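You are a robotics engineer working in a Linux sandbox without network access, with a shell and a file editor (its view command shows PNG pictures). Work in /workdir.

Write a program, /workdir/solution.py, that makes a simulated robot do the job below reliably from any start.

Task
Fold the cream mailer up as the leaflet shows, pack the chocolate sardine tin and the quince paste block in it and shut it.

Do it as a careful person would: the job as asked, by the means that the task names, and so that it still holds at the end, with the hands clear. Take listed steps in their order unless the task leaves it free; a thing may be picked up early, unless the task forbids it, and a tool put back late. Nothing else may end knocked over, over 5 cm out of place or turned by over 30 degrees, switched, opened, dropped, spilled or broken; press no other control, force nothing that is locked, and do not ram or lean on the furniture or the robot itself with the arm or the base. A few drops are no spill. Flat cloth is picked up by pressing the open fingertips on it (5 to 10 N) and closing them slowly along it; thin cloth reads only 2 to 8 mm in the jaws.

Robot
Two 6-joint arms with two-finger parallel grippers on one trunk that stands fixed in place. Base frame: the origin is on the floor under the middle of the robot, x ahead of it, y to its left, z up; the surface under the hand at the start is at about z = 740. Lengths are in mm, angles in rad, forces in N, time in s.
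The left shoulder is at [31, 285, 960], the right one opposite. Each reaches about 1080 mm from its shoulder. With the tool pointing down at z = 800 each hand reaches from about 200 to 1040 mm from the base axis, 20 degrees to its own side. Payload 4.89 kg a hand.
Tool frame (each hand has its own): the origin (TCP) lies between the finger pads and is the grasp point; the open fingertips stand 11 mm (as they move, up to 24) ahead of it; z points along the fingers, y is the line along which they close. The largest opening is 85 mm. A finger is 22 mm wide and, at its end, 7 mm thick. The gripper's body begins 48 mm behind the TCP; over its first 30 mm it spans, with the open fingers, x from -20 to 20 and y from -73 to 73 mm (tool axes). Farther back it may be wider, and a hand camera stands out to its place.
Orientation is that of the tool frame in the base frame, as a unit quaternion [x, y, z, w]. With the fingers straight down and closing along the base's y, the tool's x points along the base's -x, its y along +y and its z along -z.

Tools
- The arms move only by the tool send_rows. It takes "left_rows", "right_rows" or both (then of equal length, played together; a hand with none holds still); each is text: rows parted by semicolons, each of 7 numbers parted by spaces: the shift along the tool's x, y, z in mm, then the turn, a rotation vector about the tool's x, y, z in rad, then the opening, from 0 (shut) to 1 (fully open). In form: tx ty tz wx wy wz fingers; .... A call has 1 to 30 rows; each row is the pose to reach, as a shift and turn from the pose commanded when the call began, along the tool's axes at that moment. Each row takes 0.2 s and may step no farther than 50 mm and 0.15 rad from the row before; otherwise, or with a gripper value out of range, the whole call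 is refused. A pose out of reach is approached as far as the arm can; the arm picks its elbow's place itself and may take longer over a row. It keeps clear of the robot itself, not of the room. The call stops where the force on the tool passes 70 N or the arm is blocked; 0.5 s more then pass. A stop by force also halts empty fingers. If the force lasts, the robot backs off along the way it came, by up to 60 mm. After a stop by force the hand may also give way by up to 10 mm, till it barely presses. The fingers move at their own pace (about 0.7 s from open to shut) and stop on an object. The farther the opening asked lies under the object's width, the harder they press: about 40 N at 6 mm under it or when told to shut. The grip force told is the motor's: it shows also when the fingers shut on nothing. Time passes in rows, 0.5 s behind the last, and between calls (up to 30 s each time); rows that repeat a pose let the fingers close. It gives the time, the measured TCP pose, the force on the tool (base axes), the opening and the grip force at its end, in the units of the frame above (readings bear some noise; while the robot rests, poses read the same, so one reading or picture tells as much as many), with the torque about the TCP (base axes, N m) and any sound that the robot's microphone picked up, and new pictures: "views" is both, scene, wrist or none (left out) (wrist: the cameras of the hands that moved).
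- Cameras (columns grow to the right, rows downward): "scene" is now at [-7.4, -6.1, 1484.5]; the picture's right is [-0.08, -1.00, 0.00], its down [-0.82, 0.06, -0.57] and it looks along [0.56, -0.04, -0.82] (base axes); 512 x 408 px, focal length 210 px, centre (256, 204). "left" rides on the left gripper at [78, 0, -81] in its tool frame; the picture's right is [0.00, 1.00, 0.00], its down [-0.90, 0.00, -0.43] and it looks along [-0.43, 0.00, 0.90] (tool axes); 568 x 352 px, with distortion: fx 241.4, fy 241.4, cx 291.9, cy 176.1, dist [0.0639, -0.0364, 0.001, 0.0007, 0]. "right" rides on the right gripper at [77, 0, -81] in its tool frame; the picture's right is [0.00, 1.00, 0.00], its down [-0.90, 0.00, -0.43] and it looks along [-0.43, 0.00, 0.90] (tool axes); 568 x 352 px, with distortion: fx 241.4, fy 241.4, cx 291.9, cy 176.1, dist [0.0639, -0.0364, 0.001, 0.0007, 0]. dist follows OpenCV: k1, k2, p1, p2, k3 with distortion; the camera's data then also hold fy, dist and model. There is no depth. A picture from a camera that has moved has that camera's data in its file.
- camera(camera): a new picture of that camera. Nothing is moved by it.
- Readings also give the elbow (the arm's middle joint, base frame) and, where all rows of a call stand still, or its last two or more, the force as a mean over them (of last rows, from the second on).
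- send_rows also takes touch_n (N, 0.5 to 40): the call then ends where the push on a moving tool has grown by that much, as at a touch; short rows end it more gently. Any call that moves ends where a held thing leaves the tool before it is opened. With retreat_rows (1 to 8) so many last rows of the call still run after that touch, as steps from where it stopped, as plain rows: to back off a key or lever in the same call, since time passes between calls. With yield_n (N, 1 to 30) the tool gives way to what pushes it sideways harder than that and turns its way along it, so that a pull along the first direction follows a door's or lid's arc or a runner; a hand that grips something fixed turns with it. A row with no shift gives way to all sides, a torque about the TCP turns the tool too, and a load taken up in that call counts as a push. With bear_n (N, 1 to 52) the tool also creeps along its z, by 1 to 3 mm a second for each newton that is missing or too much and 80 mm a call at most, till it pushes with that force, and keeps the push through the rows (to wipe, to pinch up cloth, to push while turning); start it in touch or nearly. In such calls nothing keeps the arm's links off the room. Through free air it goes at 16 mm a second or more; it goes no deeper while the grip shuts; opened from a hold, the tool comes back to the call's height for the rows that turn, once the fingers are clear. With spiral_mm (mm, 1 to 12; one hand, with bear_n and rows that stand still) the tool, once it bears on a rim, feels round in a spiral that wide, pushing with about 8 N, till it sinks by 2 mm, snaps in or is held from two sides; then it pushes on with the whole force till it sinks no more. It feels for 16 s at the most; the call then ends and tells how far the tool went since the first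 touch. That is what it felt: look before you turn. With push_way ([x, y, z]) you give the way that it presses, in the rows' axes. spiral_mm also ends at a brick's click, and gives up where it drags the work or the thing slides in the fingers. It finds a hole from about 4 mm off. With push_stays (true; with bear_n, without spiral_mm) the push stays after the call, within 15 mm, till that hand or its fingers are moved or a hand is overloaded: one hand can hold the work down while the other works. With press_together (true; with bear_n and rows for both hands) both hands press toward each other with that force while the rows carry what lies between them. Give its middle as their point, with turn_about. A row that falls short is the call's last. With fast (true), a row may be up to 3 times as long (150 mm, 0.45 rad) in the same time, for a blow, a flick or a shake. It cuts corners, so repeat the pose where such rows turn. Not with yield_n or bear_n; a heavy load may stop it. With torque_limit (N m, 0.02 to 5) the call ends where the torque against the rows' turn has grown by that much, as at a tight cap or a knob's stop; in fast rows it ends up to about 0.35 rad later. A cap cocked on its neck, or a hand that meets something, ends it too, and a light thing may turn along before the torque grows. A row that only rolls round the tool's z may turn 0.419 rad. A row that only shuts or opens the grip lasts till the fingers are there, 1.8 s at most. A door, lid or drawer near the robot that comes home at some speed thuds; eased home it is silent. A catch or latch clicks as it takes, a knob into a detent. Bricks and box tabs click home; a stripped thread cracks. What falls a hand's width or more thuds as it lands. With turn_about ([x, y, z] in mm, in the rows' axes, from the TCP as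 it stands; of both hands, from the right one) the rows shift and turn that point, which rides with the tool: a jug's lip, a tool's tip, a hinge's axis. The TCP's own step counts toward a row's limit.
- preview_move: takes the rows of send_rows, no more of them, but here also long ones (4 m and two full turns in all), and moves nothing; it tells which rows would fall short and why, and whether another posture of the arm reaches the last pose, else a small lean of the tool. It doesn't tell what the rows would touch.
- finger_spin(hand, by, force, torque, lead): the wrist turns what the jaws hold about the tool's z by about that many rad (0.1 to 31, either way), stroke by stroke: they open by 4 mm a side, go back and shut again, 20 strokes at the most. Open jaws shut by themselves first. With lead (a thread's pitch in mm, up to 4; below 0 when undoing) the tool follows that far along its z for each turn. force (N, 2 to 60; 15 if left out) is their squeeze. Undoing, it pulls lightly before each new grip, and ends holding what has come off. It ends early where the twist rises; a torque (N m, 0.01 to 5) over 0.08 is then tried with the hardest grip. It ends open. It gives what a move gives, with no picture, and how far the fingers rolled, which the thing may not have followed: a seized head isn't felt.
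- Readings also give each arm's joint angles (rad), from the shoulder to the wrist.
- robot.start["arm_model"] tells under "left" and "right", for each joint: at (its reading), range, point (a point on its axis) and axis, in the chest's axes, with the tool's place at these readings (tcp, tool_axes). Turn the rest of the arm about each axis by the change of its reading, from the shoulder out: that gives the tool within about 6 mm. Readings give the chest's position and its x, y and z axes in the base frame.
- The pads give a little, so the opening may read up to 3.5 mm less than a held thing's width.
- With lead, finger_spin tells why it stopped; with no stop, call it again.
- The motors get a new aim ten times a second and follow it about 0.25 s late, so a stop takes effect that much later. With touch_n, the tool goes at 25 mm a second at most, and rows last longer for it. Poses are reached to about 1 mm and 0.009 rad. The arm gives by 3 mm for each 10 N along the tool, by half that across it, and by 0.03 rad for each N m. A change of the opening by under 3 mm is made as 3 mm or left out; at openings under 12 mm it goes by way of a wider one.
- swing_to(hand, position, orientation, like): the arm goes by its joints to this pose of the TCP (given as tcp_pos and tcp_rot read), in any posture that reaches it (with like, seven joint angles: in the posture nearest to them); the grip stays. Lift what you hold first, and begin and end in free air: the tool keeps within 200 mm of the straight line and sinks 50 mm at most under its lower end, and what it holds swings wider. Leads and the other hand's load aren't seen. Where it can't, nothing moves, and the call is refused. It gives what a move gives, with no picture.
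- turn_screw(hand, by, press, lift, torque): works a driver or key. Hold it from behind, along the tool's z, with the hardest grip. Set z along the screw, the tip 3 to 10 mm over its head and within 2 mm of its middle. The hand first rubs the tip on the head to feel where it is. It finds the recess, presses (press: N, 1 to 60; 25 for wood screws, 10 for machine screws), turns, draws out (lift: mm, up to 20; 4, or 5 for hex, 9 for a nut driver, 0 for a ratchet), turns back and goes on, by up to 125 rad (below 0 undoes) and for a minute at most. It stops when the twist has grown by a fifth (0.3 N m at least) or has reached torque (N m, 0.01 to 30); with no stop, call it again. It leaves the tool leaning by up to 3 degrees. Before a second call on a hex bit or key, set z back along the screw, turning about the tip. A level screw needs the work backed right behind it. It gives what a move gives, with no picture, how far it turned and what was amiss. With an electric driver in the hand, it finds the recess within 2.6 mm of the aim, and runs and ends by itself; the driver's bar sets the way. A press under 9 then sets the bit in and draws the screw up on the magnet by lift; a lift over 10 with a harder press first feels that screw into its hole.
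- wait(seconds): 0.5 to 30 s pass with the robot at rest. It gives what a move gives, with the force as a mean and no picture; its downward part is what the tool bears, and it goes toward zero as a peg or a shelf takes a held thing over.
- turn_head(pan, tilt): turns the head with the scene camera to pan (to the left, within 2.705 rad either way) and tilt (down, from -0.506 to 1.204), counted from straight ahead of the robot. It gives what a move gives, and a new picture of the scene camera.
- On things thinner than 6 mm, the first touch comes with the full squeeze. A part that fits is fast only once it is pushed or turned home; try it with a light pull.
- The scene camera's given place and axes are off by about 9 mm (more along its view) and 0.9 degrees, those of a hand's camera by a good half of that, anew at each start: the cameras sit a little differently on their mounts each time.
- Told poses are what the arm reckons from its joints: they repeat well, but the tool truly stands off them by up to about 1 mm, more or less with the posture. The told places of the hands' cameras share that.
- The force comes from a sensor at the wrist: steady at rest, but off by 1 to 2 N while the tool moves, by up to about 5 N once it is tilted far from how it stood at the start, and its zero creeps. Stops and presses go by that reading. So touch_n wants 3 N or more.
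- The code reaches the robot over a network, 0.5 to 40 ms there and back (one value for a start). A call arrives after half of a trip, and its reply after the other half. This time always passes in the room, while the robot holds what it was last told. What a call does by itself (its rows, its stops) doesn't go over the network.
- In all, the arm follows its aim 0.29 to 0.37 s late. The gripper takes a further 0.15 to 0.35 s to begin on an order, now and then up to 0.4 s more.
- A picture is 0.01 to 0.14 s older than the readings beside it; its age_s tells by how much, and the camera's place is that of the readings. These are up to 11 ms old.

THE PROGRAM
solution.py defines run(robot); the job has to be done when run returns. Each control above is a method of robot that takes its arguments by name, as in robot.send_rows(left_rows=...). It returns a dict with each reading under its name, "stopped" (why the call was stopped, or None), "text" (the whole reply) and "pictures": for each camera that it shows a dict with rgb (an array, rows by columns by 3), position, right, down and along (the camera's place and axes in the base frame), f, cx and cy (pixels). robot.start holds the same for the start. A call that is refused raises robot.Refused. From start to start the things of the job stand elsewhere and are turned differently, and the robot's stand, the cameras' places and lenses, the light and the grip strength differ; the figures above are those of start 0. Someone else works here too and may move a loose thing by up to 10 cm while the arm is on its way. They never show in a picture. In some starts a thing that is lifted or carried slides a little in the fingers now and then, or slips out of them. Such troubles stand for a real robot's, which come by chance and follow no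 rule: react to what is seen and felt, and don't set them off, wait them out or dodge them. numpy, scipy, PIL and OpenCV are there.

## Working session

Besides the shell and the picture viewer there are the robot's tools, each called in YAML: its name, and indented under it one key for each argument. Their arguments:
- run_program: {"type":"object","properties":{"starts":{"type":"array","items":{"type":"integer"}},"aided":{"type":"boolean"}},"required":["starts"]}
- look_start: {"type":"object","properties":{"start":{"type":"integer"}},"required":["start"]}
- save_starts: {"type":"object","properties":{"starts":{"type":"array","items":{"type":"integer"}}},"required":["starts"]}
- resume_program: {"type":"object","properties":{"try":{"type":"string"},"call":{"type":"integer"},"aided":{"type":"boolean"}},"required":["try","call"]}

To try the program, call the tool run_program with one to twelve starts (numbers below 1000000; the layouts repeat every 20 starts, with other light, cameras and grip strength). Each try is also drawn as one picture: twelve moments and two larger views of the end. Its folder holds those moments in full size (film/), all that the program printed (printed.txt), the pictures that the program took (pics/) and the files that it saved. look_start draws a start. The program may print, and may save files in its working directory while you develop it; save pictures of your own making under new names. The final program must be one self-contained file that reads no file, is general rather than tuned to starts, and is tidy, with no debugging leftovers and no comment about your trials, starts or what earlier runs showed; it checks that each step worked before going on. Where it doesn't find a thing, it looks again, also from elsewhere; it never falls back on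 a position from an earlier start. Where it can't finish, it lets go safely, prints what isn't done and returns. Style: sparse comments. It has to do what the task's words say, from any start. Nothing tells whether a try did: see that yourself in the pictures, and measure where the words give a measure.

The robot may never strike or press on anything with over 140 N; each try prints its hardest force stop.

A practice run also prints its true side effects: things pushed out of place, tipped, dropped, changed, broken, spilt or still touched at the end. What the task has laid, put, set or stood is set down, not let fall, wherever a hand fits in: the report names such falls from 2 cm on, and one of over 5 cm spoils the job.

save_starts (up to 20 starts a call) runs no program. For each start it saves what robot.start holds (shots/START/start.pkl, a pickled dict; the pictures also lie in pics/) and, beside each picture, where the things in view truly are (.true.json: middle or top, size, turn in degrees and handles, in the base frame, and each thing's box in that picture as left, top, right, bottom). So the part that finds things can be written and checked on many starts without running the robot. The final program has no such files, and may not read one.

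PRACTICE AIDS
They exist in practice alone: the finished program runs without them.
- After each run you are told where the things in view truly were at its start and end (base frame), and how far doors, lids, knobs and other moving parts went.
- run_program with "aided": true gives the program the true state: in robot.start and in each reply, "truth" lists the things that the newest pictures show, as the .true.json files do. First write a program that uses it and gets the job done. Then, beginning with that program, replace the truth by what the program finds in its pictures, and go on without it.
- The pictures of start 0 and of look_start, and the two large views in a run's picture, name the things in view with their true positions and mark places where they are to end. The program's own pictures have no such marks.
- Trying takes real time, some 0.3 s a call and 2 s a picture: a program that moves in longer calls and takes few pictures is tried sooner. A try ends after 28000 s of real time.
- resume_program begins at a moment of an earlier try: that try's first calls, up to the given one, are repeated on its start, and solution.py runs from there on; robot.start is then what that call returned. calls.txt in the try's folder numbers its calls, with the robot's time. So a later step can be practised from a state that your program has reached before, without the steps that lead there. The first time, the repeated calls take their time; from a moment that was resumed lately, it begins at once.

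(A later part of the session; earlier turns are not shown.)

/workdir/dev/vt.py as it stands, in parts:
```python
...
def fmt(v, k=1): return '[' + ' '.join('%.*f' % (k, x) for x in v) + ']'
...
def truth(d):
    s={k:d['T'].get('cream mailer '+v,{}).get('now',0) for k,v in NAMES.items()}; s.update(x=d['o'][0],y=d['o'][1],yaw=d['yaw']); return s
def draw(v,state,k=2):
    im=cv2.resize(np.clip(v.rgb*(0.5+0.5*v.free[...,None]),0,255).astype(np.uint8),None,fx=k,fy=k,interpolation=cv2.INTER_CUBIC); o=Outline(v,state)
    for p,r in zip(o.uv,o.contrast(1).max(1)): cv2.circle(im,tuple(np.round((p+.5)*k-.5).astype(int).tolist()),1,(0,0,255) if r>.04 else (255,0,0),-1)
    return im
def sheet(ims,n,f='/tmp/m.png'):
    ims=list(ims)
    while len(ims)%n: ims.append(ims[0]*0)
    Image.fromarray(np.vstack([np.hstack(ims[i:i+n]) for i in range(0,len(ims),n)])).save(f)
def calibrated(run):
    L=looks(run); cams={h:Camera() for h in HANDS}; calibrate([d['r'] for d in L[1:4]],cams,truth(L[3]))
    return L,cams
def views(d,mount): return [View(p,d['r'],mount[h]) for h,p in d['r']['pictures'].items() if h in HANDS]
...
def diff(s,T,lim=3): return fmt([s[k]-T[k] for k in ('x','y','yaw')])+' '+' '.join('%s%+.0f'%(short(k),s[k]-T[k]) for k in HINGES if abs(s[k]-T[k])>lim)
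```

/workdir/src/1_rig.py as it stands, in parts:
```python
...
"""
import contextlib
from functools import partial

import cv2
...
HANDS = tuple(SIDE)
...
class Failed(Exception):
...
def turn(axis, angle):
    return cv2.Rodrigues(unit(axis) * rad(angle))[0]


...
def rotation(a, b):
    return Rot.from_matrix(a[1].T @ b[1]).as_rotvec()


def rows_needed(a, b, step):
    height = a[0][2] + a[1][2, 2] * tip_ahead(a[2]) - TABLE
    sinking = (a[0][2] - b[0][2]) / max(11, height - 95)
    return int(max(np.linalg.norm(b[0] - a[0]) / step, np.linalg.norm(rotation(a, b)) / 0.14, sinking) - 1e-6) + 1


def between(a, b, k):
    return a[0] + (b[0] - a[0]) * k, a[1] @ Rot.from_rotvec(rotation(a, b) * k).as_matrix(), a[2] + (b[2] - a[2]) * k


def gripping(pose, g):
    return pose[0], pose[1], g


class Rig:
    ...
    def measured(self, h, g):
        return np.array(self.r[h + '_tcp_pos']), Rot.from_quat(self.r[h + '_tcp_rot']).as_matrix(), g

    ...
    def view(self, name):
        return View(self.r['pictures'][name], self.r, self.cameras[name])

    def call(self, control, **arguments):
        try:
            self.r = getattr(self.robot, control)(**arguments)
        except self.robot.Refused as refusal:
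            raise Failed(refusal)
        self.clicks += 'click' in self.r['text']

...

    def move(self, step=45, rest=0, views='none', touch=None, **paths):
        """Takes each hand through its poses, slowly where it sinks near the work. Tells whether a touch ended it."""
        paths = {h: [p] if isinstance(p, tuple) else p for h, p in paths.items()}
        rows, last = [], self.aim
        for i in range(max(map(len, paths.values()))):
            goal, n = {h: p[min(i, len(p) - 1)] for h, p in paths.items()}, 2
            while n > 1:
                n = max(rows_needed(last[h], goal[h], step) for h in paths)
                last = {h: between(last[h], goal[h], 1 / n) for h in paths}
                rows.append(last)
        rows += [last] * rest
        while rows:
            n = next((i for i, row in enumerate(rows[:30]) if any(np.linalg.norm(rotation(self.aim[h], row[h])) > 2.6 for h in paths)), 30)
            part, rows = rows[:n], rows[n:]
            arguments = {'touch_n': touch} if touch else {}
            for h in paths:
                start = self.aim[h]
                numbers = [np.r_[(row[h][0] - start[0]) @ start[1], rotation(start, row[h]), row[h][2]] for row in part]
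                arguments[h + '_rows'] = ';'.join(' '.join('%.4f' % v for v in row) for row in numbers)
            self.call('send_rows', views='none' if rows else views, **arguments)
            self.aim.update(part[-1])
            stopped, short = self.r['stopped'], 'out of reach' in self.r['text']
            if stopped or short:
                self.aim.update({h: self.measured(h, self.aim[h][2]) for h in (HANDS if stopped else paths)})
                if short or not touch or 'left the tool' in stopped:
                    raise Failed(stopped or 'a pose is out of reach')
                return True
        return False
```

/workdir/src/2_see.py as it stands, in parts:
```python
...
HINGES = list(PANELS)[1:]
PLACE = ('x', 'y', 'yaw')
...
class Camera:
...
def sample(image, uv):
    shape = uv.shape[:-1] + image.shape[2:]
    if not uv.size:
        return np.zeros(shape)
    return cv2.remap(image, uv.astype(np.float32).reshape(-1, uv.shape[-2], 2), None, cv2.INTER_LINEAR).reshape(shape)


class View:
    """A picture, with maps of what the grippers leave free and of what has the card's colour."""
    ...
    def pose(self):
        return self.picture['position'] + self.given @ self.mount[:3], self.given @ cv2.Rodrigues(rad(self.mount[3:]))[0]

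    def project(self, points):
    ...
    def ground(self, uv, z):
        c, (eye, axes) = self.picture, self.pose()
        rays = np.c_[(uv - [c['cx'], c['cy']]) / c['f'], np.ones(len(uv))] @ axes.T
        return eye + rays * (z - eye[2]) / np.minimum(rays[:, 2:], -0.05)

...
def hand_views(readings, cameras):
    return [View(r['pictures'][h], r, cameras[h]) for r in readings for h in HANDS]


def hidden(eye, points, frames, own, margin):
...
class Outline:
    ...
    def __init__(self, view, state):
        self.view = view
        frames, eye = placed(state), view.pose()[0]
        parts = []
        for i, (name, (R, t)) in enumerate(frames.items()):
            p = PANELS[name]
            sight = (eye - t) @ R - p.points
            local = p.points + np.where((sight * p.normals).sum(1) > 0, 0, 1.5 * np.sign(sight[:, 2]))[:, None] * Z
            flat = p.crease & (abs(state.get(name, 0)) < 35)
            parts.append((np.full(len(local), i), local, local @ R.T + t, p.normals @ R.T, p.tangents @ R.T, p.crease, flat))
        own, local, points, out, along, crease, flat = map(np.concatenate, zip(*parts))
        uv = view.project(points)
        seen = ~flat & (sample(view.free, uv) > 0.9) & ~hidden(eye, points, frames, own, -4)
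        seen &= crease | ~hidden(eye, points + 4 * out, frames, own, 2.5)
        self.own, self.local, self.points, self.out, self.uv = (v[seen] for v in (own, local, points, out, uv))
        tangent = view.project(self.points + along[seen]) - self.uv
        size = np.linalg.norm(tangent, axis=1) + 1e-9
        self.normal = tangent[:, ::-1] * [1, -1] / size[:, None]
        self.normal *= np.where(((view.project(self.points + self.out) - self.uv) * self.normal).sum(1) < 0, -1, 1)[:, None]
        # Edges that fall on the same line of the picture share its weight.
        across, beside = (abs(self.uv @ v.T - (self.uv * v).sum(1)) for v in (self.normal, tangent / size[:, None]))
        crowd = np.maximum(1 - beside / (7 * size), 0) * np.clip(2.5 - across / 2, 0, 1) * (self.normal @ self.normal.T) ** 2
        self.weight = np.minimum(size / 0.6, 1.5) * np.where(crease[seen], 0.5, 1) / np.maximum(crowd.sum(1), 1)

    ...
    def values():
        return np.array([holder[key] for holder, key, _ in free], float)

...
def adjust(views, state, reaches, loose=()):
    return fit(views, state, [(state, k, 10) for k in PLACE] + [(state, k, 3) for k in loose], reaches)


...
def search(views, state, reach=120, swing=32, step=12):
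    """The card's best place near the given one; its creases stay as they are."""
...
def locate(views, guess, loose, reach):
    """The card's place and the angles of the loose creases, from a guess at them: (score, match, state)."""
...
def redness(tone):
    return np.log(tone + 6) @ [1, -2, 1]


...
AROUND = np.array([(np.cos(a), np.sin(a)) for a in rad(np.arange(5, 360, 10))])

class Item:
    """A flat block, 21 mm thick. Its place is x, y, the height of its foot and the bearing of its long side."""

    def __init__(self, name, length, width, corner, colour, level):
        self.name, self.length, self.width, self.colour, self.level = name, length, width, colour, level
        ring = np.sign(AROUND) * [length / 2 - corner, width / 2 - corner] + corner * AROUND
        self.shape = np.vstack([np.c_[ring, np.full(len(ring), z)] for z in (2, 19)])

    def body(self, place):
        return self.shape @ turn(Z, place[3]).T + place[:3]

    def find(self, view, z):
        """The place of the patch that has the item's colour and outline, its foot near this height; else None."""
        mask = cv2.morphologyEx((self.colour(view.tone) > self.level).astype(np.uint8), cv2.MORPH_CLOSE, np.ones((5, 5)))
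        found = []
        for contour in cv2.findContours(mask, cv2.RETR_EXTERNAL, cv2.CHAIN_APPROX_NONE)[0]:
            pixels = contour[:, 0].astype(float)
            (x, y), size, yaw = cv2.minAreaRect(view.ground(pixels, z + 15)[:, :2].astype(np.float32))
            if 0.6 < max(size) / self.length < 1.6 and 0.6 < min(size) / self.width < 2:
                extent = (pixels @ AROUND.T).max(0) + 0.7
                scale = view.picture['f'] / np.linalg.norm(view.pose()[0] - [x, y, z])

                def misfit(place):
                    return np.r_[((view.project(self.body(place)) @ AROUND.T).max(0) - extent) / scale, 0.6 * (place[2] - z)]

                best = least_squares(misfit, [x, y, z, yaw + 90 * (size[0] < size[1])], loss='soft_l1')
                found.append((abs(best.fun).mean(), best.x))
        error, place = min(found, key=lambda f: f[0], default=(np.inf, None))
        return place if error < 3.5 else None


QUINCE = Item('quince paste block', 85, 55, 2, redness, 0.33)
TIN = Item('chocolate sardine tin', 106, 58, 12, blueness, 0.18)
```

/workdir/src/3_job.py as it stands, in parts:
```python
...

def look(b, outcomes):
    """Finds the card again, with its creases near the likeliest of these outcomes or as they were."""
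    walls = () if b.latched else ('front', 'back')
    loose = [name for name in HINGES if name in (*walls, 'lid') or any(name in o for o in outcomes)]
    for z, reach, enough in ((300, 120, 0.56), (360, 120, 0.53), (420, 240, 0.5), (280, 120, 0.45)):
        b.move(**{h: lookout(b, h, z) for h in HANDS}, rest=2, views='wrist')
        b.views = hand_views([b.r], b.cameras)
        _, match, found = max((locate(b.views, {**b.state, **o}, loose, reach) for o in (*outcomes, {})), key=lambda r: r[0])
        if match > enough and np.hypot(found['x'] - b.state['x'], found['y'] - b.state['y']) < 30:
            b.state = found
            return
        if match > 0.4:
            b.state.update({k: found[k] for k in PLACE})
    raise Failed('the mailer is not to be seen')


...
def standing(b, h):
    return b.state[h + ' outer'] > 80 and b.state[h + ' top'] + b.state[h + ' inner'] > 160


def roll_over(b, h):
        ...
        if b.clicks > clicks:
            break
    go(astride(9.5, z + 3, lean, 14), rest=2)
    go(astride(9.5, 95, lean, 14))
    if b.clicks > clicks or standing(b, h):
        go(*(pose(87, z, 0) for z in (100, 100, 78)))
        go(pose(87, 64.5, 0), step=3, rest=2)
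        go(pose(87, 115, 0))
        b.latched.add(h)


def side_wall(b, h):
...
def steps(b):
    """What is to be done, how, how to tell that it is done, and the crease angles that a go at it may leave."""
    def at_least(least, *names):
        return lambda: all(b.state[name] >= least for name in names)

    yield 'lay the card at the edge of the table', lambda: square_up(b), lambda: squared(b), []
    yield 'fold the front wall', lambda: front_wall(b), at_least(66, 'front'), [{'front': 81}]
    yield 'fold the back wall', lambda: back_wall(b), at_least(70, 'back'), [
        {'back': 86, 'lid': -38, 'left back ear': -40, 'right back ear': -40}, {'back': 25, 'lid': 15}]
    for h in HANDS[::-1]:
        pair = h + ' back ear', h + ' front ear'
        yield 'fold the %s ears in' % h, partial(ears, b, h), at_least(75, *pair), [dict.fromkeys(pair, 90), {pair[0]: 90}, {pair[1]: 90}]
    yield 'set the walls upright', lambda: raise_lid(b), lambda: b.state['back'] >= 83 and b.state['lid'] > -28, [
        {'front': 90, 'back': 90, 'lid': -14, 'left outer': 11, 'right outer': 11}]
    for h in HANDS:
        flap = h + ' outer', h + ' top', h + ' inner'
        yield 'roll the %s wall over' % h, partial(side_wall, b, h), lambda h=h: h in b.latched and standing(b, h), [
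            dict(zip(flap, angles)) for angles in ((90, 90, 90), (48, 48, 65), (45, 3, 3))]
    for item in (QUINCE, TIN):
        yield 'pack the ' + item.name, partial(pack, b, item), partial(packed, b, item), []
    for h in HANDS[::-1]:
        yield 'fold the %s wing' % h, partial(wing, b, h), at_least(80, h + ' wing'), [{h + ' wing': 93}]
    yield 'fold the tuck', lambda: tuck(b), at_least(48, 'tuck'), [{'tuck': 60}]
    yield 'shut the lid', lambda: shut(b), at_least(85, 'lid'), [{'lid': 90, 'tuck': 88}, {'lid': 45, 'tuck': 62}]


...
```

```bash
cd /workdir && ls runs/048_start6/pics/*.png | xargs -n1 basename | tr '\n' ' '; grep -n "find" runs/048_start6/notes.txt | head; sed -n 130,140p runs/048_start6/calls.txt | cut -c1-150; cat mont.py
```

```text
000_left.png 000_right.png 000_scene.png 001_left.png 001_right.png 002_left.png 002_right.png 004_left.png 004_right.png 005_left.png 005_right.png 014_left.png 014_right.png 035_left.png 035_right.png 066_left.png 066_right.png 087_left.png 087_right.png 107_left.png 107_right.png 126_left.png 126_right.png 144_left.png 144_right.png 165_left.png 165_right.png 166_left.png 166_right.png 167_right.png 169_right.png 170_right.png 171_right.png 172_left.png 172_right.png 173_left.png 173_right.png 174_right.png 175_right.png 177_right.png 178_right.png 179_left.png 179_right.png 180_left.png 180_right.png 181_right.png 182_right.png 183_right.png 185_right.png 186_left.png 186_right.png 187_left.png 187_right.png 188_right.png 189_right.png 190_right.png 191_right.png 192_left.png 192_right.png 194_left.png 194_right.png 195_right.png 196_right.png 197_right.png 198_right.png 199_left.png 199_right.png 200_left.png 200_right.png 142:  find quince [558.4 -339.8 698.7 35.5] [545.0 -268.0 758.0] 41
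143:  find quince None [545.0 -268.0 758.0] 41
145:  find quince None [545.0 -268.0 758.0] 41
147:  find quince None [545.0 -268.0 758.0] 41
149:  find quince None [545.0 -268.0 758.0] 41
151:  find quince None [545.0 -268.0 758.0] 41
155:  find quince [558.8 -342.4 696.6 34.9] [545.0 -268.0 758.0] 41
156:  find quince None [545.0 -268.0 758.0] 41
158:  find quince None [545.0 -268.0 758.0] 41
160:  find quince None [545.0 -268.0 758.0] 41
130 356.6 s send_rows
131 360.1 s send_rows
132 366.8 s send_rows
133 375.3 s send_rows
134 377.8 s send_rows
135 381.3 s send_rows
136 383.8 s send_rows
137 387.3 s send_rows
138 389.4 s send_rows
139 393.6 s send_rows
140 396.1 s send_rows
import sys
from PIL import Image
out,cols,scale=sys.argv[1],int(sys.argv[2]),float(sys.argv[3])
ims=[Image.open(f).convert('RGB') for f in sys.argv[4:]]
ims=[i.resize((int(i.width*scale),int(i.height*scale)),Image.LANCZOS) for i in ims]
w=max(i.width for i in ims);h=max(i.height for i in ims)
W=Image.new('RGB',(w*cols,h*((len(ims)+cols-1)//cols)))
for k,i in enumerate(ims): W.paste(i,((k%cols)*w,(k//cols)*h))
W.save(out)
```

```bash
cd /workdir && python3 mont.py /tmp/m.png 2 1.2 runs/048_start6/pics/{166_left,167_right,169_right,171_right}.png
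```

```text
(no output)
```

View /tmp/m.png

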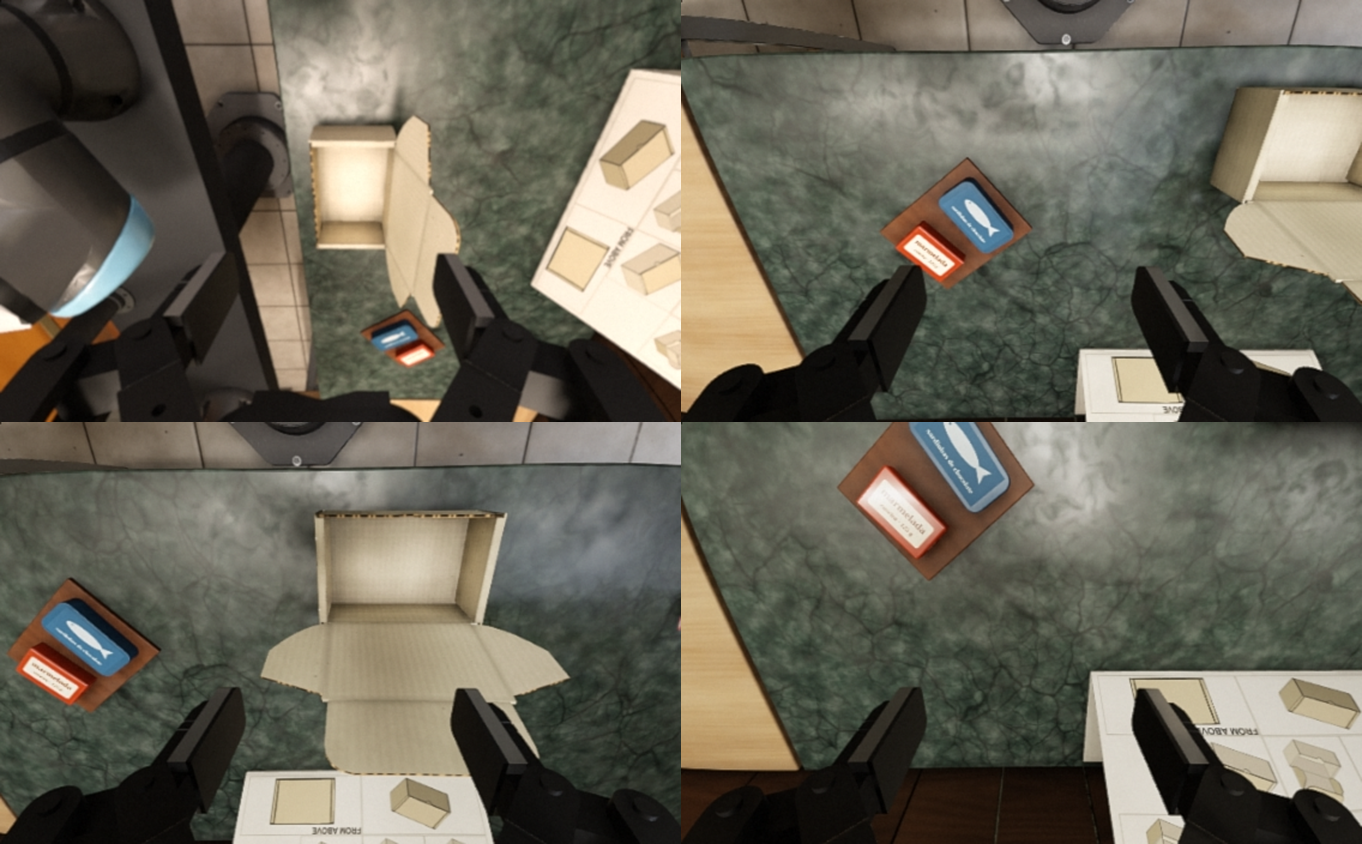

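```bash
cd /workdir && cat runs/048_start6/pics/171_right.json | head -c 900; cat >> dev/vt.py <<'EOF'
import json
def load(run,k): return pickle.load(open('/workdir/runs/%s/look_%02d.pkl'%(run,k),'rb'))
def cams_of(d):
    c={h:Camera() for h in d['mounts']}
    for h,(m,cr) in d['mounts'].items(): c[h].mount,c[h].cream=m,cr
    return c
EOF
cat > /tmp/a.py <<'EOF'
import sys; sys.path.insert(0,'/workdir/dev')
from vt import *
d=load('048_start6',9); c=cams_of(d)['right']; print(c.cream)
ims=[]
for n,(x,y) in (('167',(215,190)),('169',(65,180)),('170',(284,176)),('171',(205,70))):
    rgb=cv2.GaussianBlur(np.array(Image.open('/workdir/runs/048_start6/pics/%s_right.png'%n).convert('RGB')).astype(np.float32),(0,0),.7)+1
    red=redness(rgb/c.cream); x0,y0=max(x-90,0),max(y-70,0); s=np.s_[y0:y0+140,x0:x0+180]
    ims+=[cv2.resize(v,None,fx=2,fy=2) for v in (np.clip(rgb[s],0,255).astype(np.uint8), cv2.applyColorMap((np.clip(red[s]/.8,0,1)*255).astype(np.uint8),cv2.COLORMAP_JET)[...,::-1].copy(), np.dstack([(red[s]>t)*255 for t in (.33,.25,.17)]).astype(np.uint8))]
sheet(ims,3)
EOF
python3 /tmp/a.py
```

```text
{"position": [523.7, -119.7, 1121.8], "right": [0.0154, 0.9999, -0.0026], "down": [0.9027, -0.0129, 0.4303], "along": [0.4302, -0.009, -0.9028], "f": 241.4, "cx": 291.9, "cy": 176.1, "fy": 241.4, "dist": [0.0639, -0.0364, 0.001, 0.0007, 0], "model": "radial", "age_s": 0.051}[1.0390067  1.         0.91734815]
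```

View /tmp/m.png

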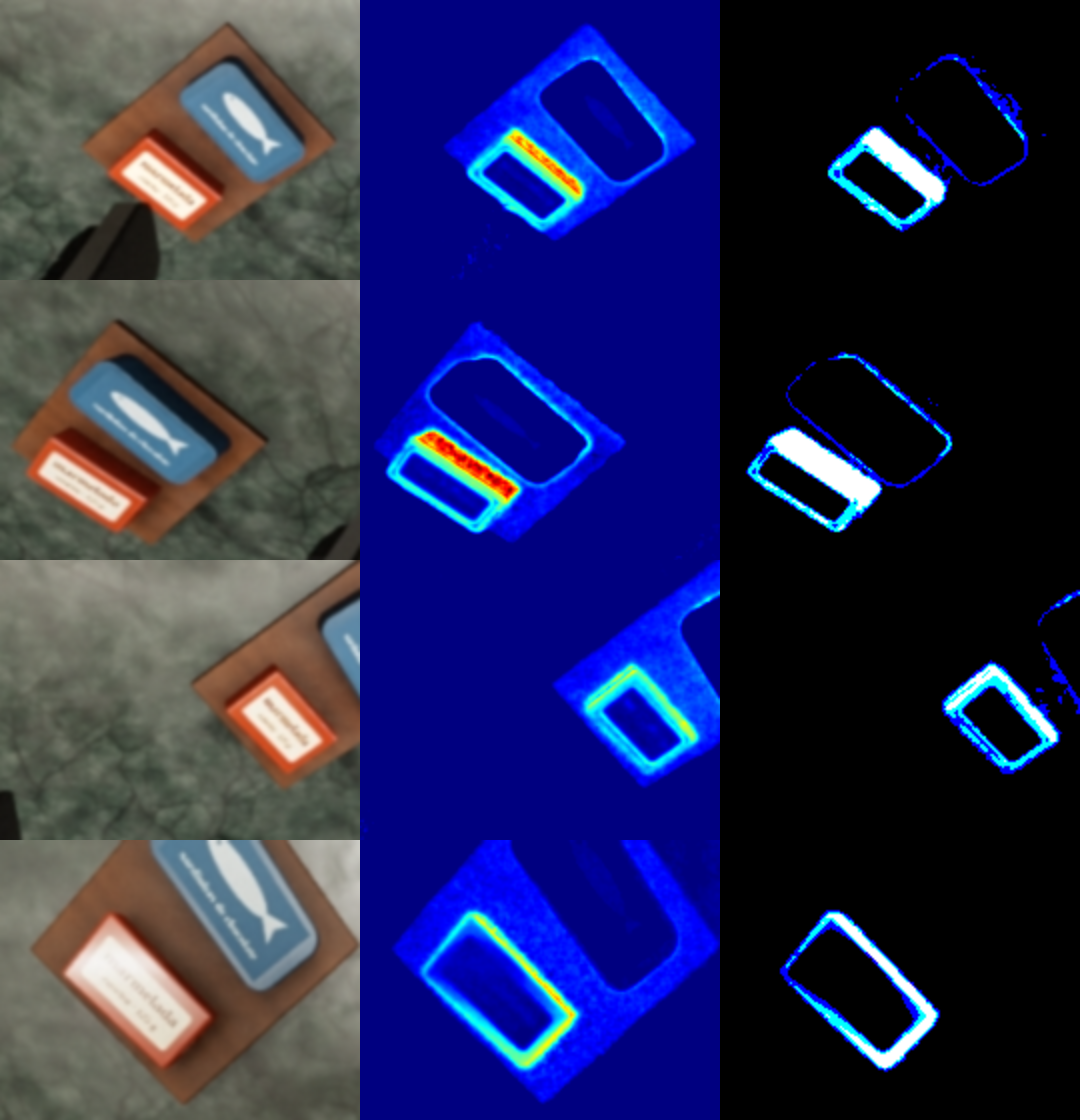

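save_starts:
  starts: [20,21,22,23,24,25,26,27,28,29,30,31,32,33,34,35,36,37,38,39]

```text
shots/20: start.pkl, pics/000_scene.true.json, pics/000_right.true.json, pics/000_left.true.json
shots/21: start.pkl, pics/000_scene.true.json, pics/000_right.true.json, pics/000_left.true.json
shots/22: start.pkl, pics/000_scene.true.json, pics/000_right.true.json, pics/000_left.true.json
shots/23: start.pkl, pics/000_scene.true.json, pics/000_right.true.json, pics/000_left.true.json
shots/24: start.pkl, pics/000_scene.true.json, pics/000_right.true.json, pics/000_left.true.json
shots/25: start.pkl, pics/000_scene.true.json, pics/000_right.true.json, pics/000_left.true.json
shots/26: start.pkl, pics/000_scene.true.json, pics/000_right.true.json, pics/000_left.true.json
shots/27: start.pkl, pics/000_scene.true.json, pics/000_right.true.json, pics/000_left.true.json
shots/28: start.pkl, pics/000_scene.true.json, pics/000_right.true.json, pics/000_left.true.json
shots/29: start.pkl, pics/000_scene.true.json, pics/000_right.true.json, pics/000_left.true.json
shots/30: start.pkl, pics/000_scene.true.json, pics/000_right.true.json, pics/000_left.true.json
shots/31: start.pkl, pics/000_scene.true.json, pics/000_right.true.json, pics/000_left.true.json
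shots/32: start.pkl, pics/000_scene.true.json, pics/000_right.true.json, pics/000_left.true.json
shots/33: start.pkl, pics/000_scene.true.json, pics/000_right.true.json, pics/000_left.true.json
shots/34: start.pkl, pics/000_scene.true.json, pics/000_right.true.json, pics/000_left.true.json
shots/35: start.pkl, pics/000_scene.true.json, pics/000_right.true.json, pics/000_left.true.json
shots/36: start.pkl, pics/000_scene.true.json, pics/000_right.true.json, pics/000_left.true.json
shots/37: start.pkl, pics/000_scene.true.json, pics/000_right.true.json, pics/000_left.true.json
shots/38: start.pkl, pics/000_scene.true.json, pics/000_right.true.json, pics/000_left.true.json
shots/39: start.pkl, pics/000_scene.true.json, pics/000_right.true.json, pics/000_left.true.json
```

save_starts:
  starts: [40,41,42,43,44,45,46,47,48,49,50,51,52,53,54,55,56,57,58,59]

```text
shots/40: start.pkl, pics/000_scene.true.json, pics/000_right.true.json, pics/000_left.true.json
shots/41: start.pkl, pics/000_scene.true.json, pics/000_right.true.json, pics/000_left.true.json
shots/42: start.pkl, pics/000_scene.true.json, pics/000_right.true.json, pics/000_left.true.json
shots/43: start.pkl, pics/000_scene.true.json, pics/000_right.true.json, pics/000_left.true.json
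shots/44: start.pkl, pics/000_scene.true.json, pics/000_right.true.json, pics/000_left.true.json
shots/45: start.pkl, pics/000_scene.true.json, pics/000_right.true.json, pics/000_left.true.json
shots/46: start.pkl, pics/000_scene.true.json, pics/000_right.true.json, pics/000_left.true.json
shots/47: start.pkl, pics/000_scene.true.json, pics/000_right.true.json, pics/000_left.true.json
shots/48: start.pkl, pics/000_scene.true.json, pics/000_right.true.json, pics/000_left.true.json
shots/49: start.pkl, pics/000_scene.true.json, pics/000_right.true.json, pics/000_left.true.json
shots/50: start.pkl, pics/000_scene.true.json, pics/000_right.true.json, pics/000_left.true.json
shots/51: start.pkl, pics/000_scene.true.json, pics/000_right.true.json, pics/000_left.true.json
shots/52: start.pkl, pics/000_scene.true.json, pics/000_right.true.json, pics/000_left.true.json
shots/53: start.pkl, pics/000_scene.true.json, pics/000_right.true.json, pics/000_left.true.json
shots/54: start.pkl, pics/000_scene.true.json, pics/000_right.true.json, pics/000_left.true.json
shots/55: start.pkl, pics/000_scene.true.json, pics/000_right.true.json, pics/000_left.true.json
shots/56: start.pkl, pics/000_scene.true.json, pics/000_right.true.json, pics/000_left.true.json
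shots/57: start.pkl, pics/000_scene.true.json, pics/000_right.true.json, pics/000_left.true.json
shots/58: start.pkl, pics/000_scene.true.json, pics/000_right.true.json, pics/000_left.true.json
shots/59: start.pkl, pics/000_scene.true.json, pics/000_right.true.json, pics/000_left.true.json
```

```bash
cd /workdir && python3 - <<'EOF'
p='/workdir/src/2_see.py'; s=open(p).read()
a=s.index("class Item:")
s=s[:a]+'''class Item:
    """A flat block, 21 mm thick. Its place is x, y, the height of its foot and the bearing of its long side."""

    def __init__(self, name, length, width, corner, colour, levels):
        self.name, self.length, self.width, self.colour, self.levels = name, length, width, colour, levels
        ring = np.sign(AROUND) * [length / 2 - corner, width / 2 - corner] + corner * AROUND
        self.shape = np.vstack([np.c_[ring, np.full(len(ring), z)] for z in (2, 19)])

    def body(self, place):
        return self.shape @ turn(Z, place[3]).T + place[:3]

    def patches(self, view):
        colour = self.colour(view.tone)
        for level in self.levels:
            mask = cv2.morphologyEx((colour > level).astype(np.uint8), cv2.MORPH_CLOSE, np.ones((5, 5)))
            for contour in cv2.findContours(mask, cv2.RETR_EXTERNAL, cv2.CHAIN_APPROX_NONE)[0]:
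                if len(contour) > 40:
                    yield contour[:, 0].astype(float)

    def find(self, view, z):
        """The place of the patch that has the item's colour and outline, its foot near this height; else None."""
        found = []
        for pixels in self.patches(view):
            (x, y), size, yaw = cv2.minAreaRect(view.ground(pixels, z + 15)[:, :2].astype(np.float32))
            if 0.6 < max(size) / self.length < 1.6 and 0.6 < min(size) / self.width < 2:
                extent = (pixels @ AROUND.T).max(0) + 0.7
                scale = view.picture['f'] / np.linalg.norm(view.pose()[0] - [x, y, z])

                def misfit(place):
                    return np.r_[((view.project(self.body(place)) @ AROUND.T).max(0) - extent) / scale, 0.6 * (place[2] - z)]

                best = least_squares(misfit, [x, y, z, yaw + 90 * (size[0] < size[1])], loss='soft_l1')
                found.append((abs(best.fun[:-1]).mean() + abs(best.x[2] - z) / 12, best.x))
        error, place = min(found, key=lambda f: f[0], default=(np.inf, None))
        return place if error < 4 else None


QUINCE = Item('quince paste block', 85, 55, 2, redness, (0.48, 0.39, 0.32, 0.26, 0.21, 0.17, 0.13))
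TIN = Item('chocolate sardine tin', 106, 58, 12, blueness, (0.32, 0.24, 0.18, 0.13, 0.09))
'''
open(p,'w').write(s)
EOF
cat > dev/ti.py <<'EOF'
import sys; sys.path.insert(0,'/workdir/dev')
from vt import *
ims=[]; E={QUINCE:[],TIN:[]}; t0=time.time()
for i in range(60):
    r=pickle.load(open('/workdir/shots/%d/start.pkl'%i,'rb')); T={t['name']:t for t in json.load(open('/workdir/shots/%d/pics/000_right.true.json'%i))['things']}
    v=View(r['pictures']['right'],r,Camera())
    for it in(QUINCE,TIN):
        if it.name not in T: continue
        t=T[it.name]; P=np.r_[t['centre'][:2],748,t['yaw']+(0 if t['size'][0]>t['size'][1] else 90)]; uv=v.project(it.body(P))
        vis=sample(v.free,uv).mean()
        p=it.find(v,746)
        e=None if p is None else np.r_[p[:3]-P[:3],(p[3]-P[3]+90)%180-90]
        if vis>.95: E[it].append(e if e is not None else np.full(4,99))
        if (e is None and vis>.8) or (e is not None and (np.abs(e)>[18,18,14,7]).any()):
            print(i,it.name[:6],'vis %.2f'%vis,None if e is None else fmt(e)); c=np.clip(uv.mean(0).astype(int),[80,60],[487,291]); ims.append(cv2.resize(r['pictures']['right']['rgb'][c[1]-60:c[1]+60,c[0]-80:c[0]+80],None,fx=2,fy=2))
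for it,e in E.items(): e=np.array(e); print(it.name,len(e),fmt(np.median(e,0)),fmt(np.percentile(np.abs(e),90,axis=0)))
print(time.time()-t0)
if ims: sheet(ims,4)
EOF
python3 dev/ti.py
```

```text
16 quince vis 0.25 [655.1 -269.7 -2.1 79.9]
24 chocol vis 0.75 [6.5 -1.3 -17.3 2.1]
27 quince vis 1.00 [-8.5 1.6 14.4 -1.0]
43 quince vis 0.50 [586.6 123.7 -6.8 -60.2]
quince paste block 26 [-1.3 -0.1 0.4 0.1] [8.2 5.7 6.7 1.8]
chocolate sardine tin 34 [0.4 -0.6 -2.4 -0.1] [7.1 5.9 8.4 0.8]
6.264142751693726
```

```bash
cd /workdir && cat > /tmp/a.py <<'EOF'
import sys; sys.path.insert(0,'/workdir/dev')
from vt import *
ims=[]
for i in range(60):
  r=pickle.load(open('/workdir/shots/%d/start.pkl'%i,'rb'))
  for h in HANDS:
    T={t['name']:t for c in ('scene','left','right') for t in json.load(open('/workdir/shots/%d/pics/000_%s.true.json'%(i,c)))['things']}
    v=View(r['pictures'][h],r,Camera())
    for it in (QUINCE,TIN):
        p=it.find(v,746)
        if p is not None and (it.name not in T or np.linalg.norm(p[:2]-T[it.name]['centre'][:2])>30):
            print(i,h,it.name[:6],fmt(p),'dist %.0f'%np.linalg.norm(p[:3]-v.pose()[0]), it.name in T)
            im=r['pictures'][h]['rgb'].copy(); cv2.polylines(im,[cv2.convexHull(v.project(it.body(p)).astype(np.int32))],True,(255,0,255)); ims.append(cv2.resize(im,None,fx=.7,fy=.7))
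sheet(ims[:12],3)
EOF
python3 /tmp/a.py
```

```text
16 right quince [1167.1 -438.7 745.9 178.9] dist 693 True
43 right quince [1073.6 -106.3 741.2 95.8] dist 681 True
46 left quince [1027.6 -246.1 745.8 107.7] dist 833 True
```

View /tmp/m.png

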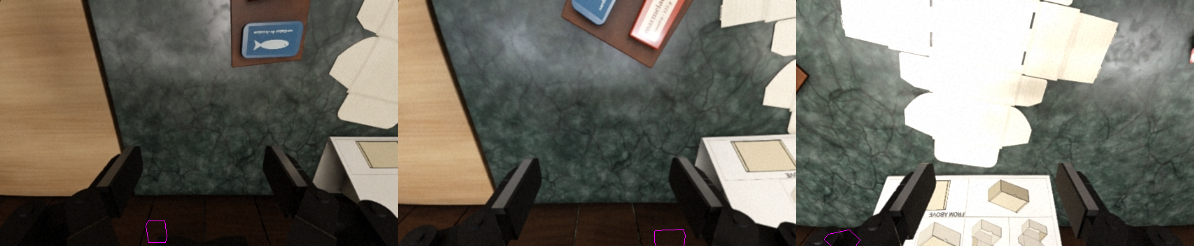

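```bash
cd /workdir && python3 - <<'EOF'
p='/workdir/src/2_see.py'; s=open(p).read()
s=s.replace("    return np.log(tone + 6) @ [1, -2, 1]\n","    return np.log(tone + 6) @ [1, -2, 1] * (tone[..., 0] > 50)\n")
s=s.replace("""            if 0.6 < max(size) / self.length < 1.6 and 0.6 < min(size) / self.width < 2:
                extent = (pixels @ AROUND.T).max(0) + 0.7
                scale = view.picture['f'] / np.linalg.norm(view.pose()[0] - [x, y, z])
""","""            far = np.linalg.norm(view.pose()[0] - [x, y, z])
            if far < 620 and 0.6 < max(size) / self.length < 1.6 and 0.6 < min(size) / self.width < 2:
                extent, scale = (pixels @ AROUND.T).max(0) + 0.7, view.picture['f'] / far
""")
open(p,'w').write(s)
p='/workdir/src/1_rig.py'; s=open(p).read()
a=s.index("    def move(")
s=s[:a]+'''    def move(self, step=45, rest=0, views='none', touch=None, **paths):
        """Takes each hand through its poses, slowly where it sinks near the work. Tells whether a touch ended it."""
        paths = {h: [p] if isinstance(p, tuple) else p for h, p in paths.items()}
        rows, last = [], dict(self.aim)
        for i in range(max(map(len, paths.values()))):
            goal, n = {h: p[min(i, len(p) - 1)] for h, p in paths.items()}, 2
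            while n > 1:
                n = max(rows_needed(last[h], goal[h], step) for h in paths)
                last = {**last, **{h: between(last[h], goal[h], 1 / n) for h in paths}}
                rows.append(last)
        rows += [last] * rest
        while rows:
            n = next((i for i, row in enumerate(rows[:30]) if any(np.linalg.norm(rotation(self.aim[h], row[h])) > 2.6 for h in paths)), 30)
            texts = {h + '_rows': ';'.join(row_text(self.aim[h], row[h]) for row in rows[:n]) for h in paths}
            self.call('send_rows', views='none' if rows[n:] else views, **texts, **({'touch_n': touch} if touch else {}))
            self.aim.update(rows[:n][-1])
            stopped, short = self.r['stopped'] or '', 'out of reach' in self.r['text']
            if stopped or short:
                self.aim.update({h: self.measured(h, self.aim[h][2]) for h in (HANDS if stopped else paths)})
                slipped = 'left the tool' in stopped
                if slipped and not self.carried:
                    # Card sliding out from between the fingers is part of the folding.
                    remaining = rows[int(re.search(r'\\d+', stopped)[0]):] or [last]
                    return self.move(step, 0, views, touch, **{h: [row[h] for row in remaining] for h in HANDS})
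                if short or slipped or not touch:
                    raise Failed(stopped or 'a pose is out of reach')
                return True
            rows = rows[n:]
        return False
'''
s=s.replace("import contextlib\n","import contextlib\nimport re\n")
s=s.replace('''def gripping(pose, g):''','''def row_text(start, pose):
    return ' '.join('%.4f' % v for v in (*(pose[0] - start[0]) @ start[1], *rotation(start, pose), pose[2]))


def gripping(pose, g):''')
open(p,'w').write(s)
p='/workdir/src/3_job.py'; s=open(p).read()
s=s.replace("""        b.latched.add(h)
""","""        b.latched.add(h)
        b.state.update(dict.fromkeys(('front', 'back', h + ' front ear', h + ' back ear'), 90))
""")
open(p,'w').write(s)
EOF
python3 dev/ti.py; cat > /tmp/a.py <<'EOF'
import sys; sys.path.insert(0,'/workdir/dev')
from vt import *
ims=[]
for run,k in (('048_start13',8),('048_start13',9),('048_start13',10),('048_start13',12),('048_start13',14),('048_start13',15),('048_start13',16),('048_start6',9)):
    d=load(run,k); c=cams_of(d); V=hand_views([d['r']],c); T=d['truth']
    s=dict(T); m=adjust(V,s,(3,3)); print(run,k,d['tag'],'truth match %.2f'%m,diff(s,T),'z',d['r']['left_tcp_pos'][2])
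    g={**d['before'],**dict.fromkeys(('front','back','left front ear','left back ear'),90),**{q:T[q] for q in PLACE}}
    loose=[n for n in HINGES if n=='lid' or any(n in o for o in d['outcomes'])]
    for o in (*d['outcomes'],{}):
        sc,m,s=locate(V,{**g,**o},loose,120); print('    %.0f %.2f'%(sc,m),diff(s,T))
    if k in(9,14,16) and '13' in run: ims+=[draw(v,T)[60:560,250:900] for v in V]
sheet(ims,2)
EOF
python3 /tmp/a.py
```

```text
24 chocol vis 0.75 [6.5 -1.3 -17.3 2.1]
27 quince vis 1.00 [-8.5 1.6 14.4 -1.0]
quince paste block 26 [-1.3 -0.1 0.4 0.1] [8.2 5.7 6.7 1.8]
chocolate sardine tin 34 [0.4 -0.6 -2.4 -0.1] [7.1 5.9 8.4 0.8]
3.6879329681396484
048_start13 8 roll-left-wall truth match 0.72 [-0.1 -0.7 -0.2]  z 1051.0
    1114 0.70 [-0.4 -1.1 -0.1] li+3
    1111 0.71 [-0.4 -1.1 -0.1] lt-18 li+8
    1085 0.63 [-0.6 -1.1 0.0] lo-18 lt-53 li-44
    1033 0.62 [-0.4 -1.1 -0.1] lo-43 lt-42 li-45
048_start13 9 roll-right-wall truth match 0.68 [-0.3 -0.5 -0.0]  z 1110.4
    680 0.67 [-0.4 -1.0 0.1] li+3 rt+12 ri-17
    677 0.61 [-0.5 -1.0 0.1] li+3 ro-5 rt-41 ri-48
    682 0.63 [-0.6 -1.0 0.1] li+3 rt-22 ri-81
    628 0.57 [-0.4 -1.1 0.2] li+3 ro-33 rt-35 ri-68
048_start13 10 roll-right-wall truth match 0.67 [0.5 -0.5 -0.2]  z 1170.6
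    589 0.64 [-0.7 -1.2 -0.0] li+3 ro-8
    589 0.62 [-0.8 -1.0 -0.1] li+3 ro-4 rt-66 ri-32
    591 0.64 [-0.8 -0.8 -0.1] li+3 rt-45 ri-64
    591 0.64 [-0.8 -1.0 -0.1] li+3 rt-40 ri-70
048_start13 12 pack-chocolate-sardine truth match 0.65 [-0.1 -0.6 -0.2]  z 1170.6
    436 0.65 [-1.3 -1.2 -0.1] li+3 rt+8
048_start13 14 fold-left-wing truth match 0.65 [-0.5 -0.5 -0.1]  z 1171.4
    437 0.67 [-1.4 -0.9 -0.0] li+3 rt+8
    413 0.62 [-1.4 -0.9 -0.1] lw-43 li+3 rt+8
048_start13 15 fold-tuck truth match 0.64 [-0.2 -0.6 0.0]  z 1110.9
    427 0.64 [-1.1 -0.9 0.0] li+3 rt+8
    366 0.54 [-1.1 -1.0 0.2] tuck-33 li+3 rt+8
048_start13 16 shut-lid truth match 0.65 [0.4 -0.4 0.1]  z 1030.5
    461 0.65 [0.3 -0.7 0.1] tuck-5 li+3 rt+8
    461 0.64 [0.3 -0.7 0.1] tuck-7 li+3 rt+8
    335 0.41 [0.7 -0.6 0.5] lid-75 tuck+11 li+3 rt+8
048_start6 9 roll-right-wall truth match 0.71 [-0.6 -0.6 -0.1]  z 1111.0
    551 0.66 [-0.4 -0.4 -0.0] lt+10 rt+11 ri-4
    545 0.62 [-0.5 -0.4 -0.0] lt+10 ro-5 rt-58 ri-30
    512 0.60 [-0.4 -0.3 0.0] lt+10 ro-11 rt-86 ri-93
    492 0.57 [-0.4 -0.4 -0.0] lt+10 ro-38 rt-44 ri-55
```

View /tmp/m.png

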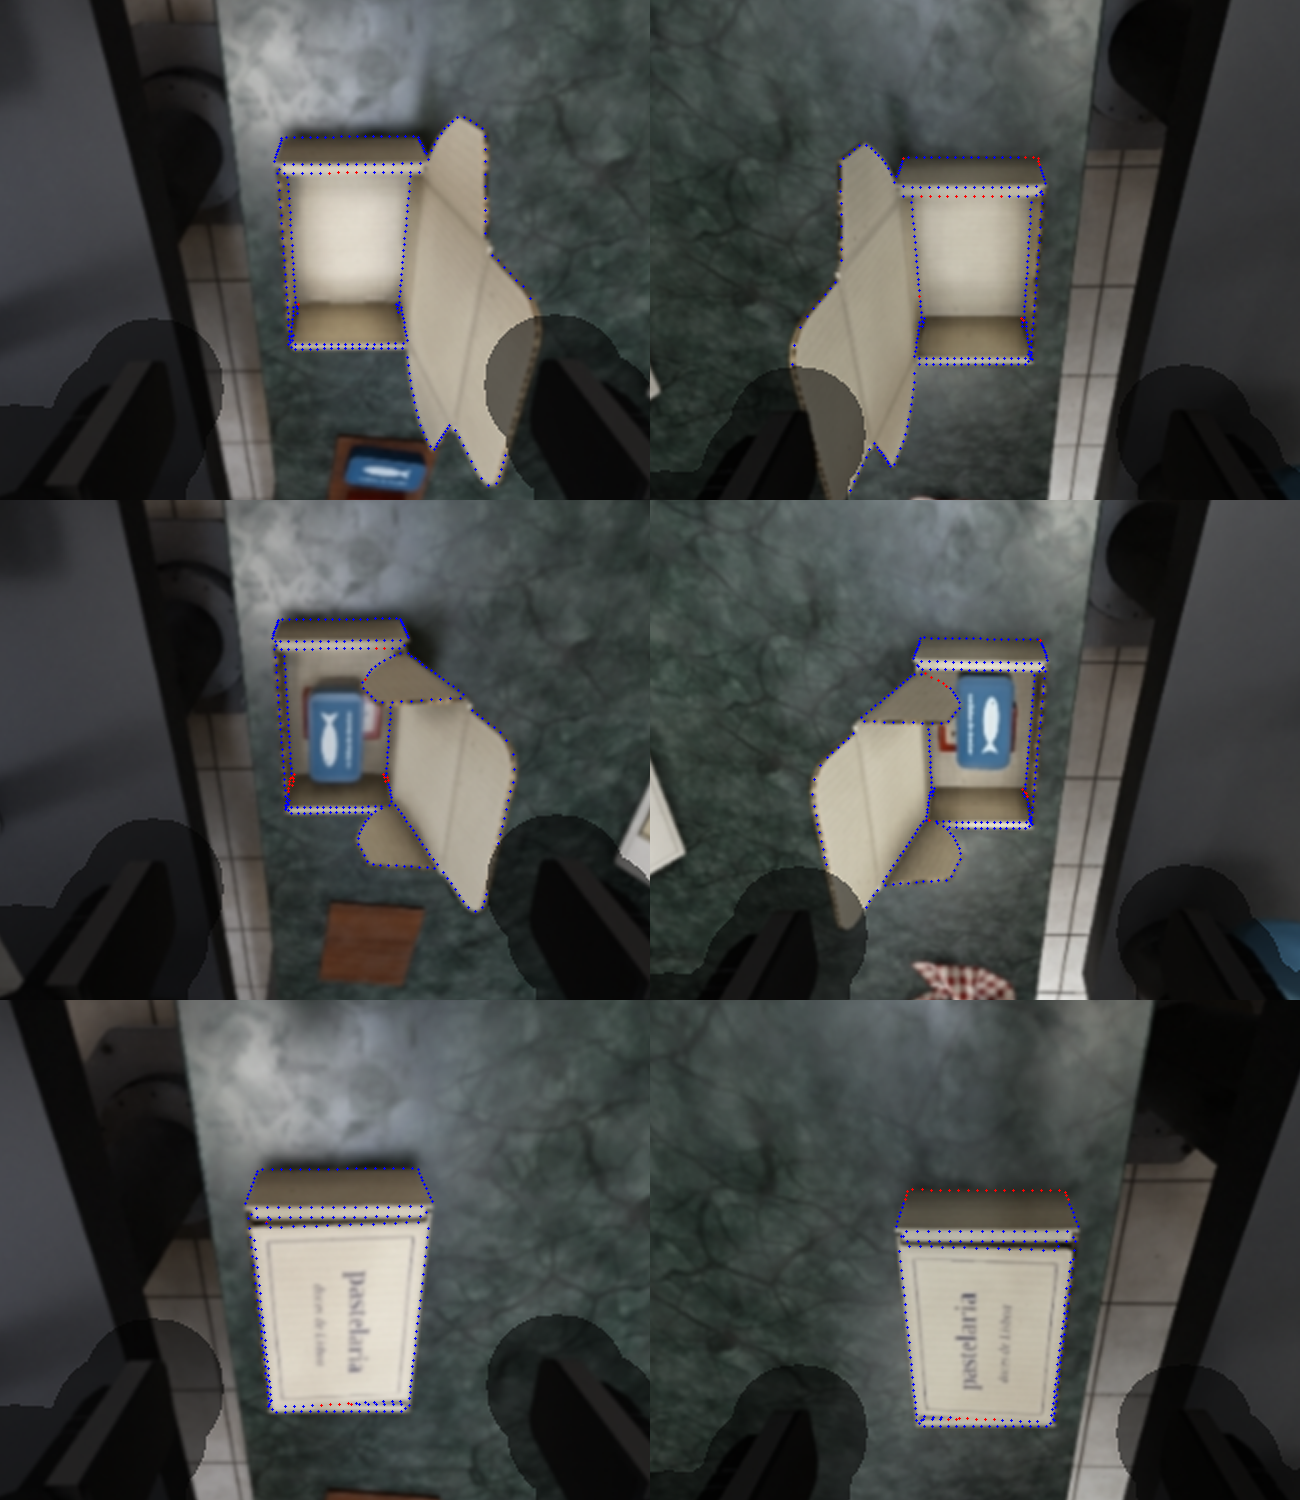

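```bash
cd /workdir && python3 - <<'EOF'
p='/workdir/src/2_see.py'; s=open(p).read()
s=s.replace("        seen &= crease | ~hidden(eye, points + 4 * out, frames, own, 2.5)\n","        foot = abs(local[:, 1]) > 235\n        seen &= crease | foot | ~hidden(eye, points + 4 * out, frames, own, 2.5)\n")
open(p,'w').write(s)
p='/workdir/src/3_job.py'; s=open(p).read()
s=s.replace("""            b.state = found
            return
""","""            b.latched = {h for h in b.latched if found[h + ' outer'] > 78}
            b.state = {**found, **{name: 90 for h in b.latched for name in locked(h)}}
            return
""")
s=s.replace("""        b.latched.add(h)
        b.state.update(dict.fromkeys(('front', 'back', h + ' front ear', h + ' back ear'), 90))
""","""        b.latched.add(h)
        b.state.update(dict.fromkeys(locked(h), 90))
""")
s=s.replace('''def look(b, outcomes):''','''def locked(h):
    """The creases that stand square once this side's tabs are in their slots."""
    return ['front', 'back'] + [h + ' ' + name for name in ('front ear', 'back ear', 'outer', 'top', 'inner')]


def look(b, outcomes):''')
s=s.replace("lambda h=h: h in b.latched and standing(b, h), [","lambda h=h: h in b.latched, [")
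open(p,'w').write(s)
EOF
python3 /tmp/a.py | grep -v "^    3"; cat > /tmp/b.py <<'EOF'
import sys; sys.path.insert(0,'/workdir/dev')
from vt import *
L,c=calibrated('044_start12')
for d in L:
    if 'side' in d['tag'] or d['tag']=='box':
        V=views(d,c); T=truth(d); h='left' if d['tag']=='leftside' else 'right'; flap=[h+' '+n for n in('outer','top','inner')]
        print(d['tag'],len(V),[T[k] for k in flap])
        for a in ((90,90,90),(48,48,65),(45,3,3),(11,1,1)):
            sc,m,s=locate(V,{**T,**dict(zip(flap,a))},['lid']+flap,120); print('    %.0f %.2f'%(sc,m),diff(s,T))
EOF
python3 /tmp/b.py
```

```text
048_start13 8 roll-left-wall truth match 0.72 [-0.1 -0.6 -0.2]  z 1051.0
    1118 0.71 [-0.4 -1.1 -0.1] 
    1119 0.71 [-0.4 -1.2 -0.1] lt-7 li+7
    1085 0.63 [-0.6 -1.1 0.0] lo-18 lt-53 li-44
    1033 0.62 [-0.4 -1.1 -0.1] lo-43 lt-42 li-45
048_start13 9 roll-right-wall truth match 0.68 [-0.3 -0.4 -0.0]  z 1110.4
    688 0.66 [-0.4 -1.1 0.1] li+3 rt+20 ri-19
    678 0.61 [-0.5 -1.0 0.1] li+3 ro-5 rt-41 ri-48
    683 0.63 [-0.6 -1.1 0.1] li+3 rt-22 ri-81
    622 0.56 [-0.4 -1.2 0.2] li+3 ro-37 rt-29 ri-74
048_start13 10 roll-right-wall truth match 0.68 [0.5 -0.6 -0.2]  z 1170.6
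    596 0.66 [-0.6 -0.9 -0.0] li+3
    590 0.62 [-0.8 -1.0 -0.1] li+3 ro-4 rt-66 ri-32
    592 0.64 [-0.8 -0.8 -0.1] li+3 rt-45 ri-64
    593 0.64 [-0.8 -1.0 -0.1] li+3 rt-40 ri-70
048_start13 12 pack-chocolate-sardine truth match 0.64 [-0.1 -0.6 -0.2]  z 1170.6
    438 0.64 [-1.4 -1.2 -0.1] li+3 rt+8
048_start13 14 fold-left-wing truth match 0.64 [-0.5 -0.5 -0.1]  z 1171.4
    438 0.66 [-1.4 -1.0 -0.0] li+3 rt+8
    415 0.61 [-1.4 -1.0 -0.0] lw-44 li+3 rt+8
048_start13 15 fold-tuck truth match 0.62 [-0.2 -0.5 0.0]  z 1110.9
    426 0.63 [-1.1 -0.9 0.0] li+3 rt+8
048_start13 16 shut-lid truth match 0.65 [0.4 -0.4 0.1]  z 1030.5
    461 0.65 [0.3 -0.7 0.1] tuck-5 li+3 rt+8
    461 0.64 [0.3 -0.7 0.1] tuck-7 li+3 rt+8
048_start6 9 roll-right-wall truth match 0.72 [-0.6 -0.6 -0.1]  z 1111.0
    554 0.68 [-0.4 -0.4 -0.0] lt+10 rt+4 ri-3
    545 0.62 [-0.5 -0.4 -0.0] lt+10 ro-5 rt-58 ri-30
    512 0.60 [-0.4 -0.3 0.0] lt+10 ro-11 rt-86 ri-93
    492 0.57 [-0.4 -0.4 -0.0] lt+10 ro-38 rt-44 ri-55
leftside 1 [89.6, 92.2, 87.2]
    599 0.71 [-0.6 -1.0 -0.1] li+5
    585 0.66 [-0.9 -1.7 0.1] lo-5 lt-74 li-24
    592 0.65 [-0.9 -1.7 0.1] lo-6 lt-103 li-86
    502 0.57 [-0.8 -0.0 -0.2] lo-89 lt-91 li-86
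rightside 1 [50.4, 52.4, 60.4]
    652 0.69 [-1.1 0.4 -0.1] rt+6 ri-6
    650 0.69 [-1.0 0.4 -0.1] 
    622 0.56 [-1.2 0.5 -0.2] ro+9 rt-47 ri-55
    562 0.52 [-1.3 0.6 -0.3] ro-11 rt-56 ri-59
box 2 [50.4, 52.4, 60.3]
    1365 0.70 [-0.4 -0.8 0.2] rt+4 ri-5
    1363 0.70 [-0.4 -0.8 0.2] 
    1315 0.61 [-0.5 -0.8 0.3] ro+9 rt-48 ri-52
    1255 0.58 [-0.5 -0.9 0.2] ro-11 rt-51 ri-59
```

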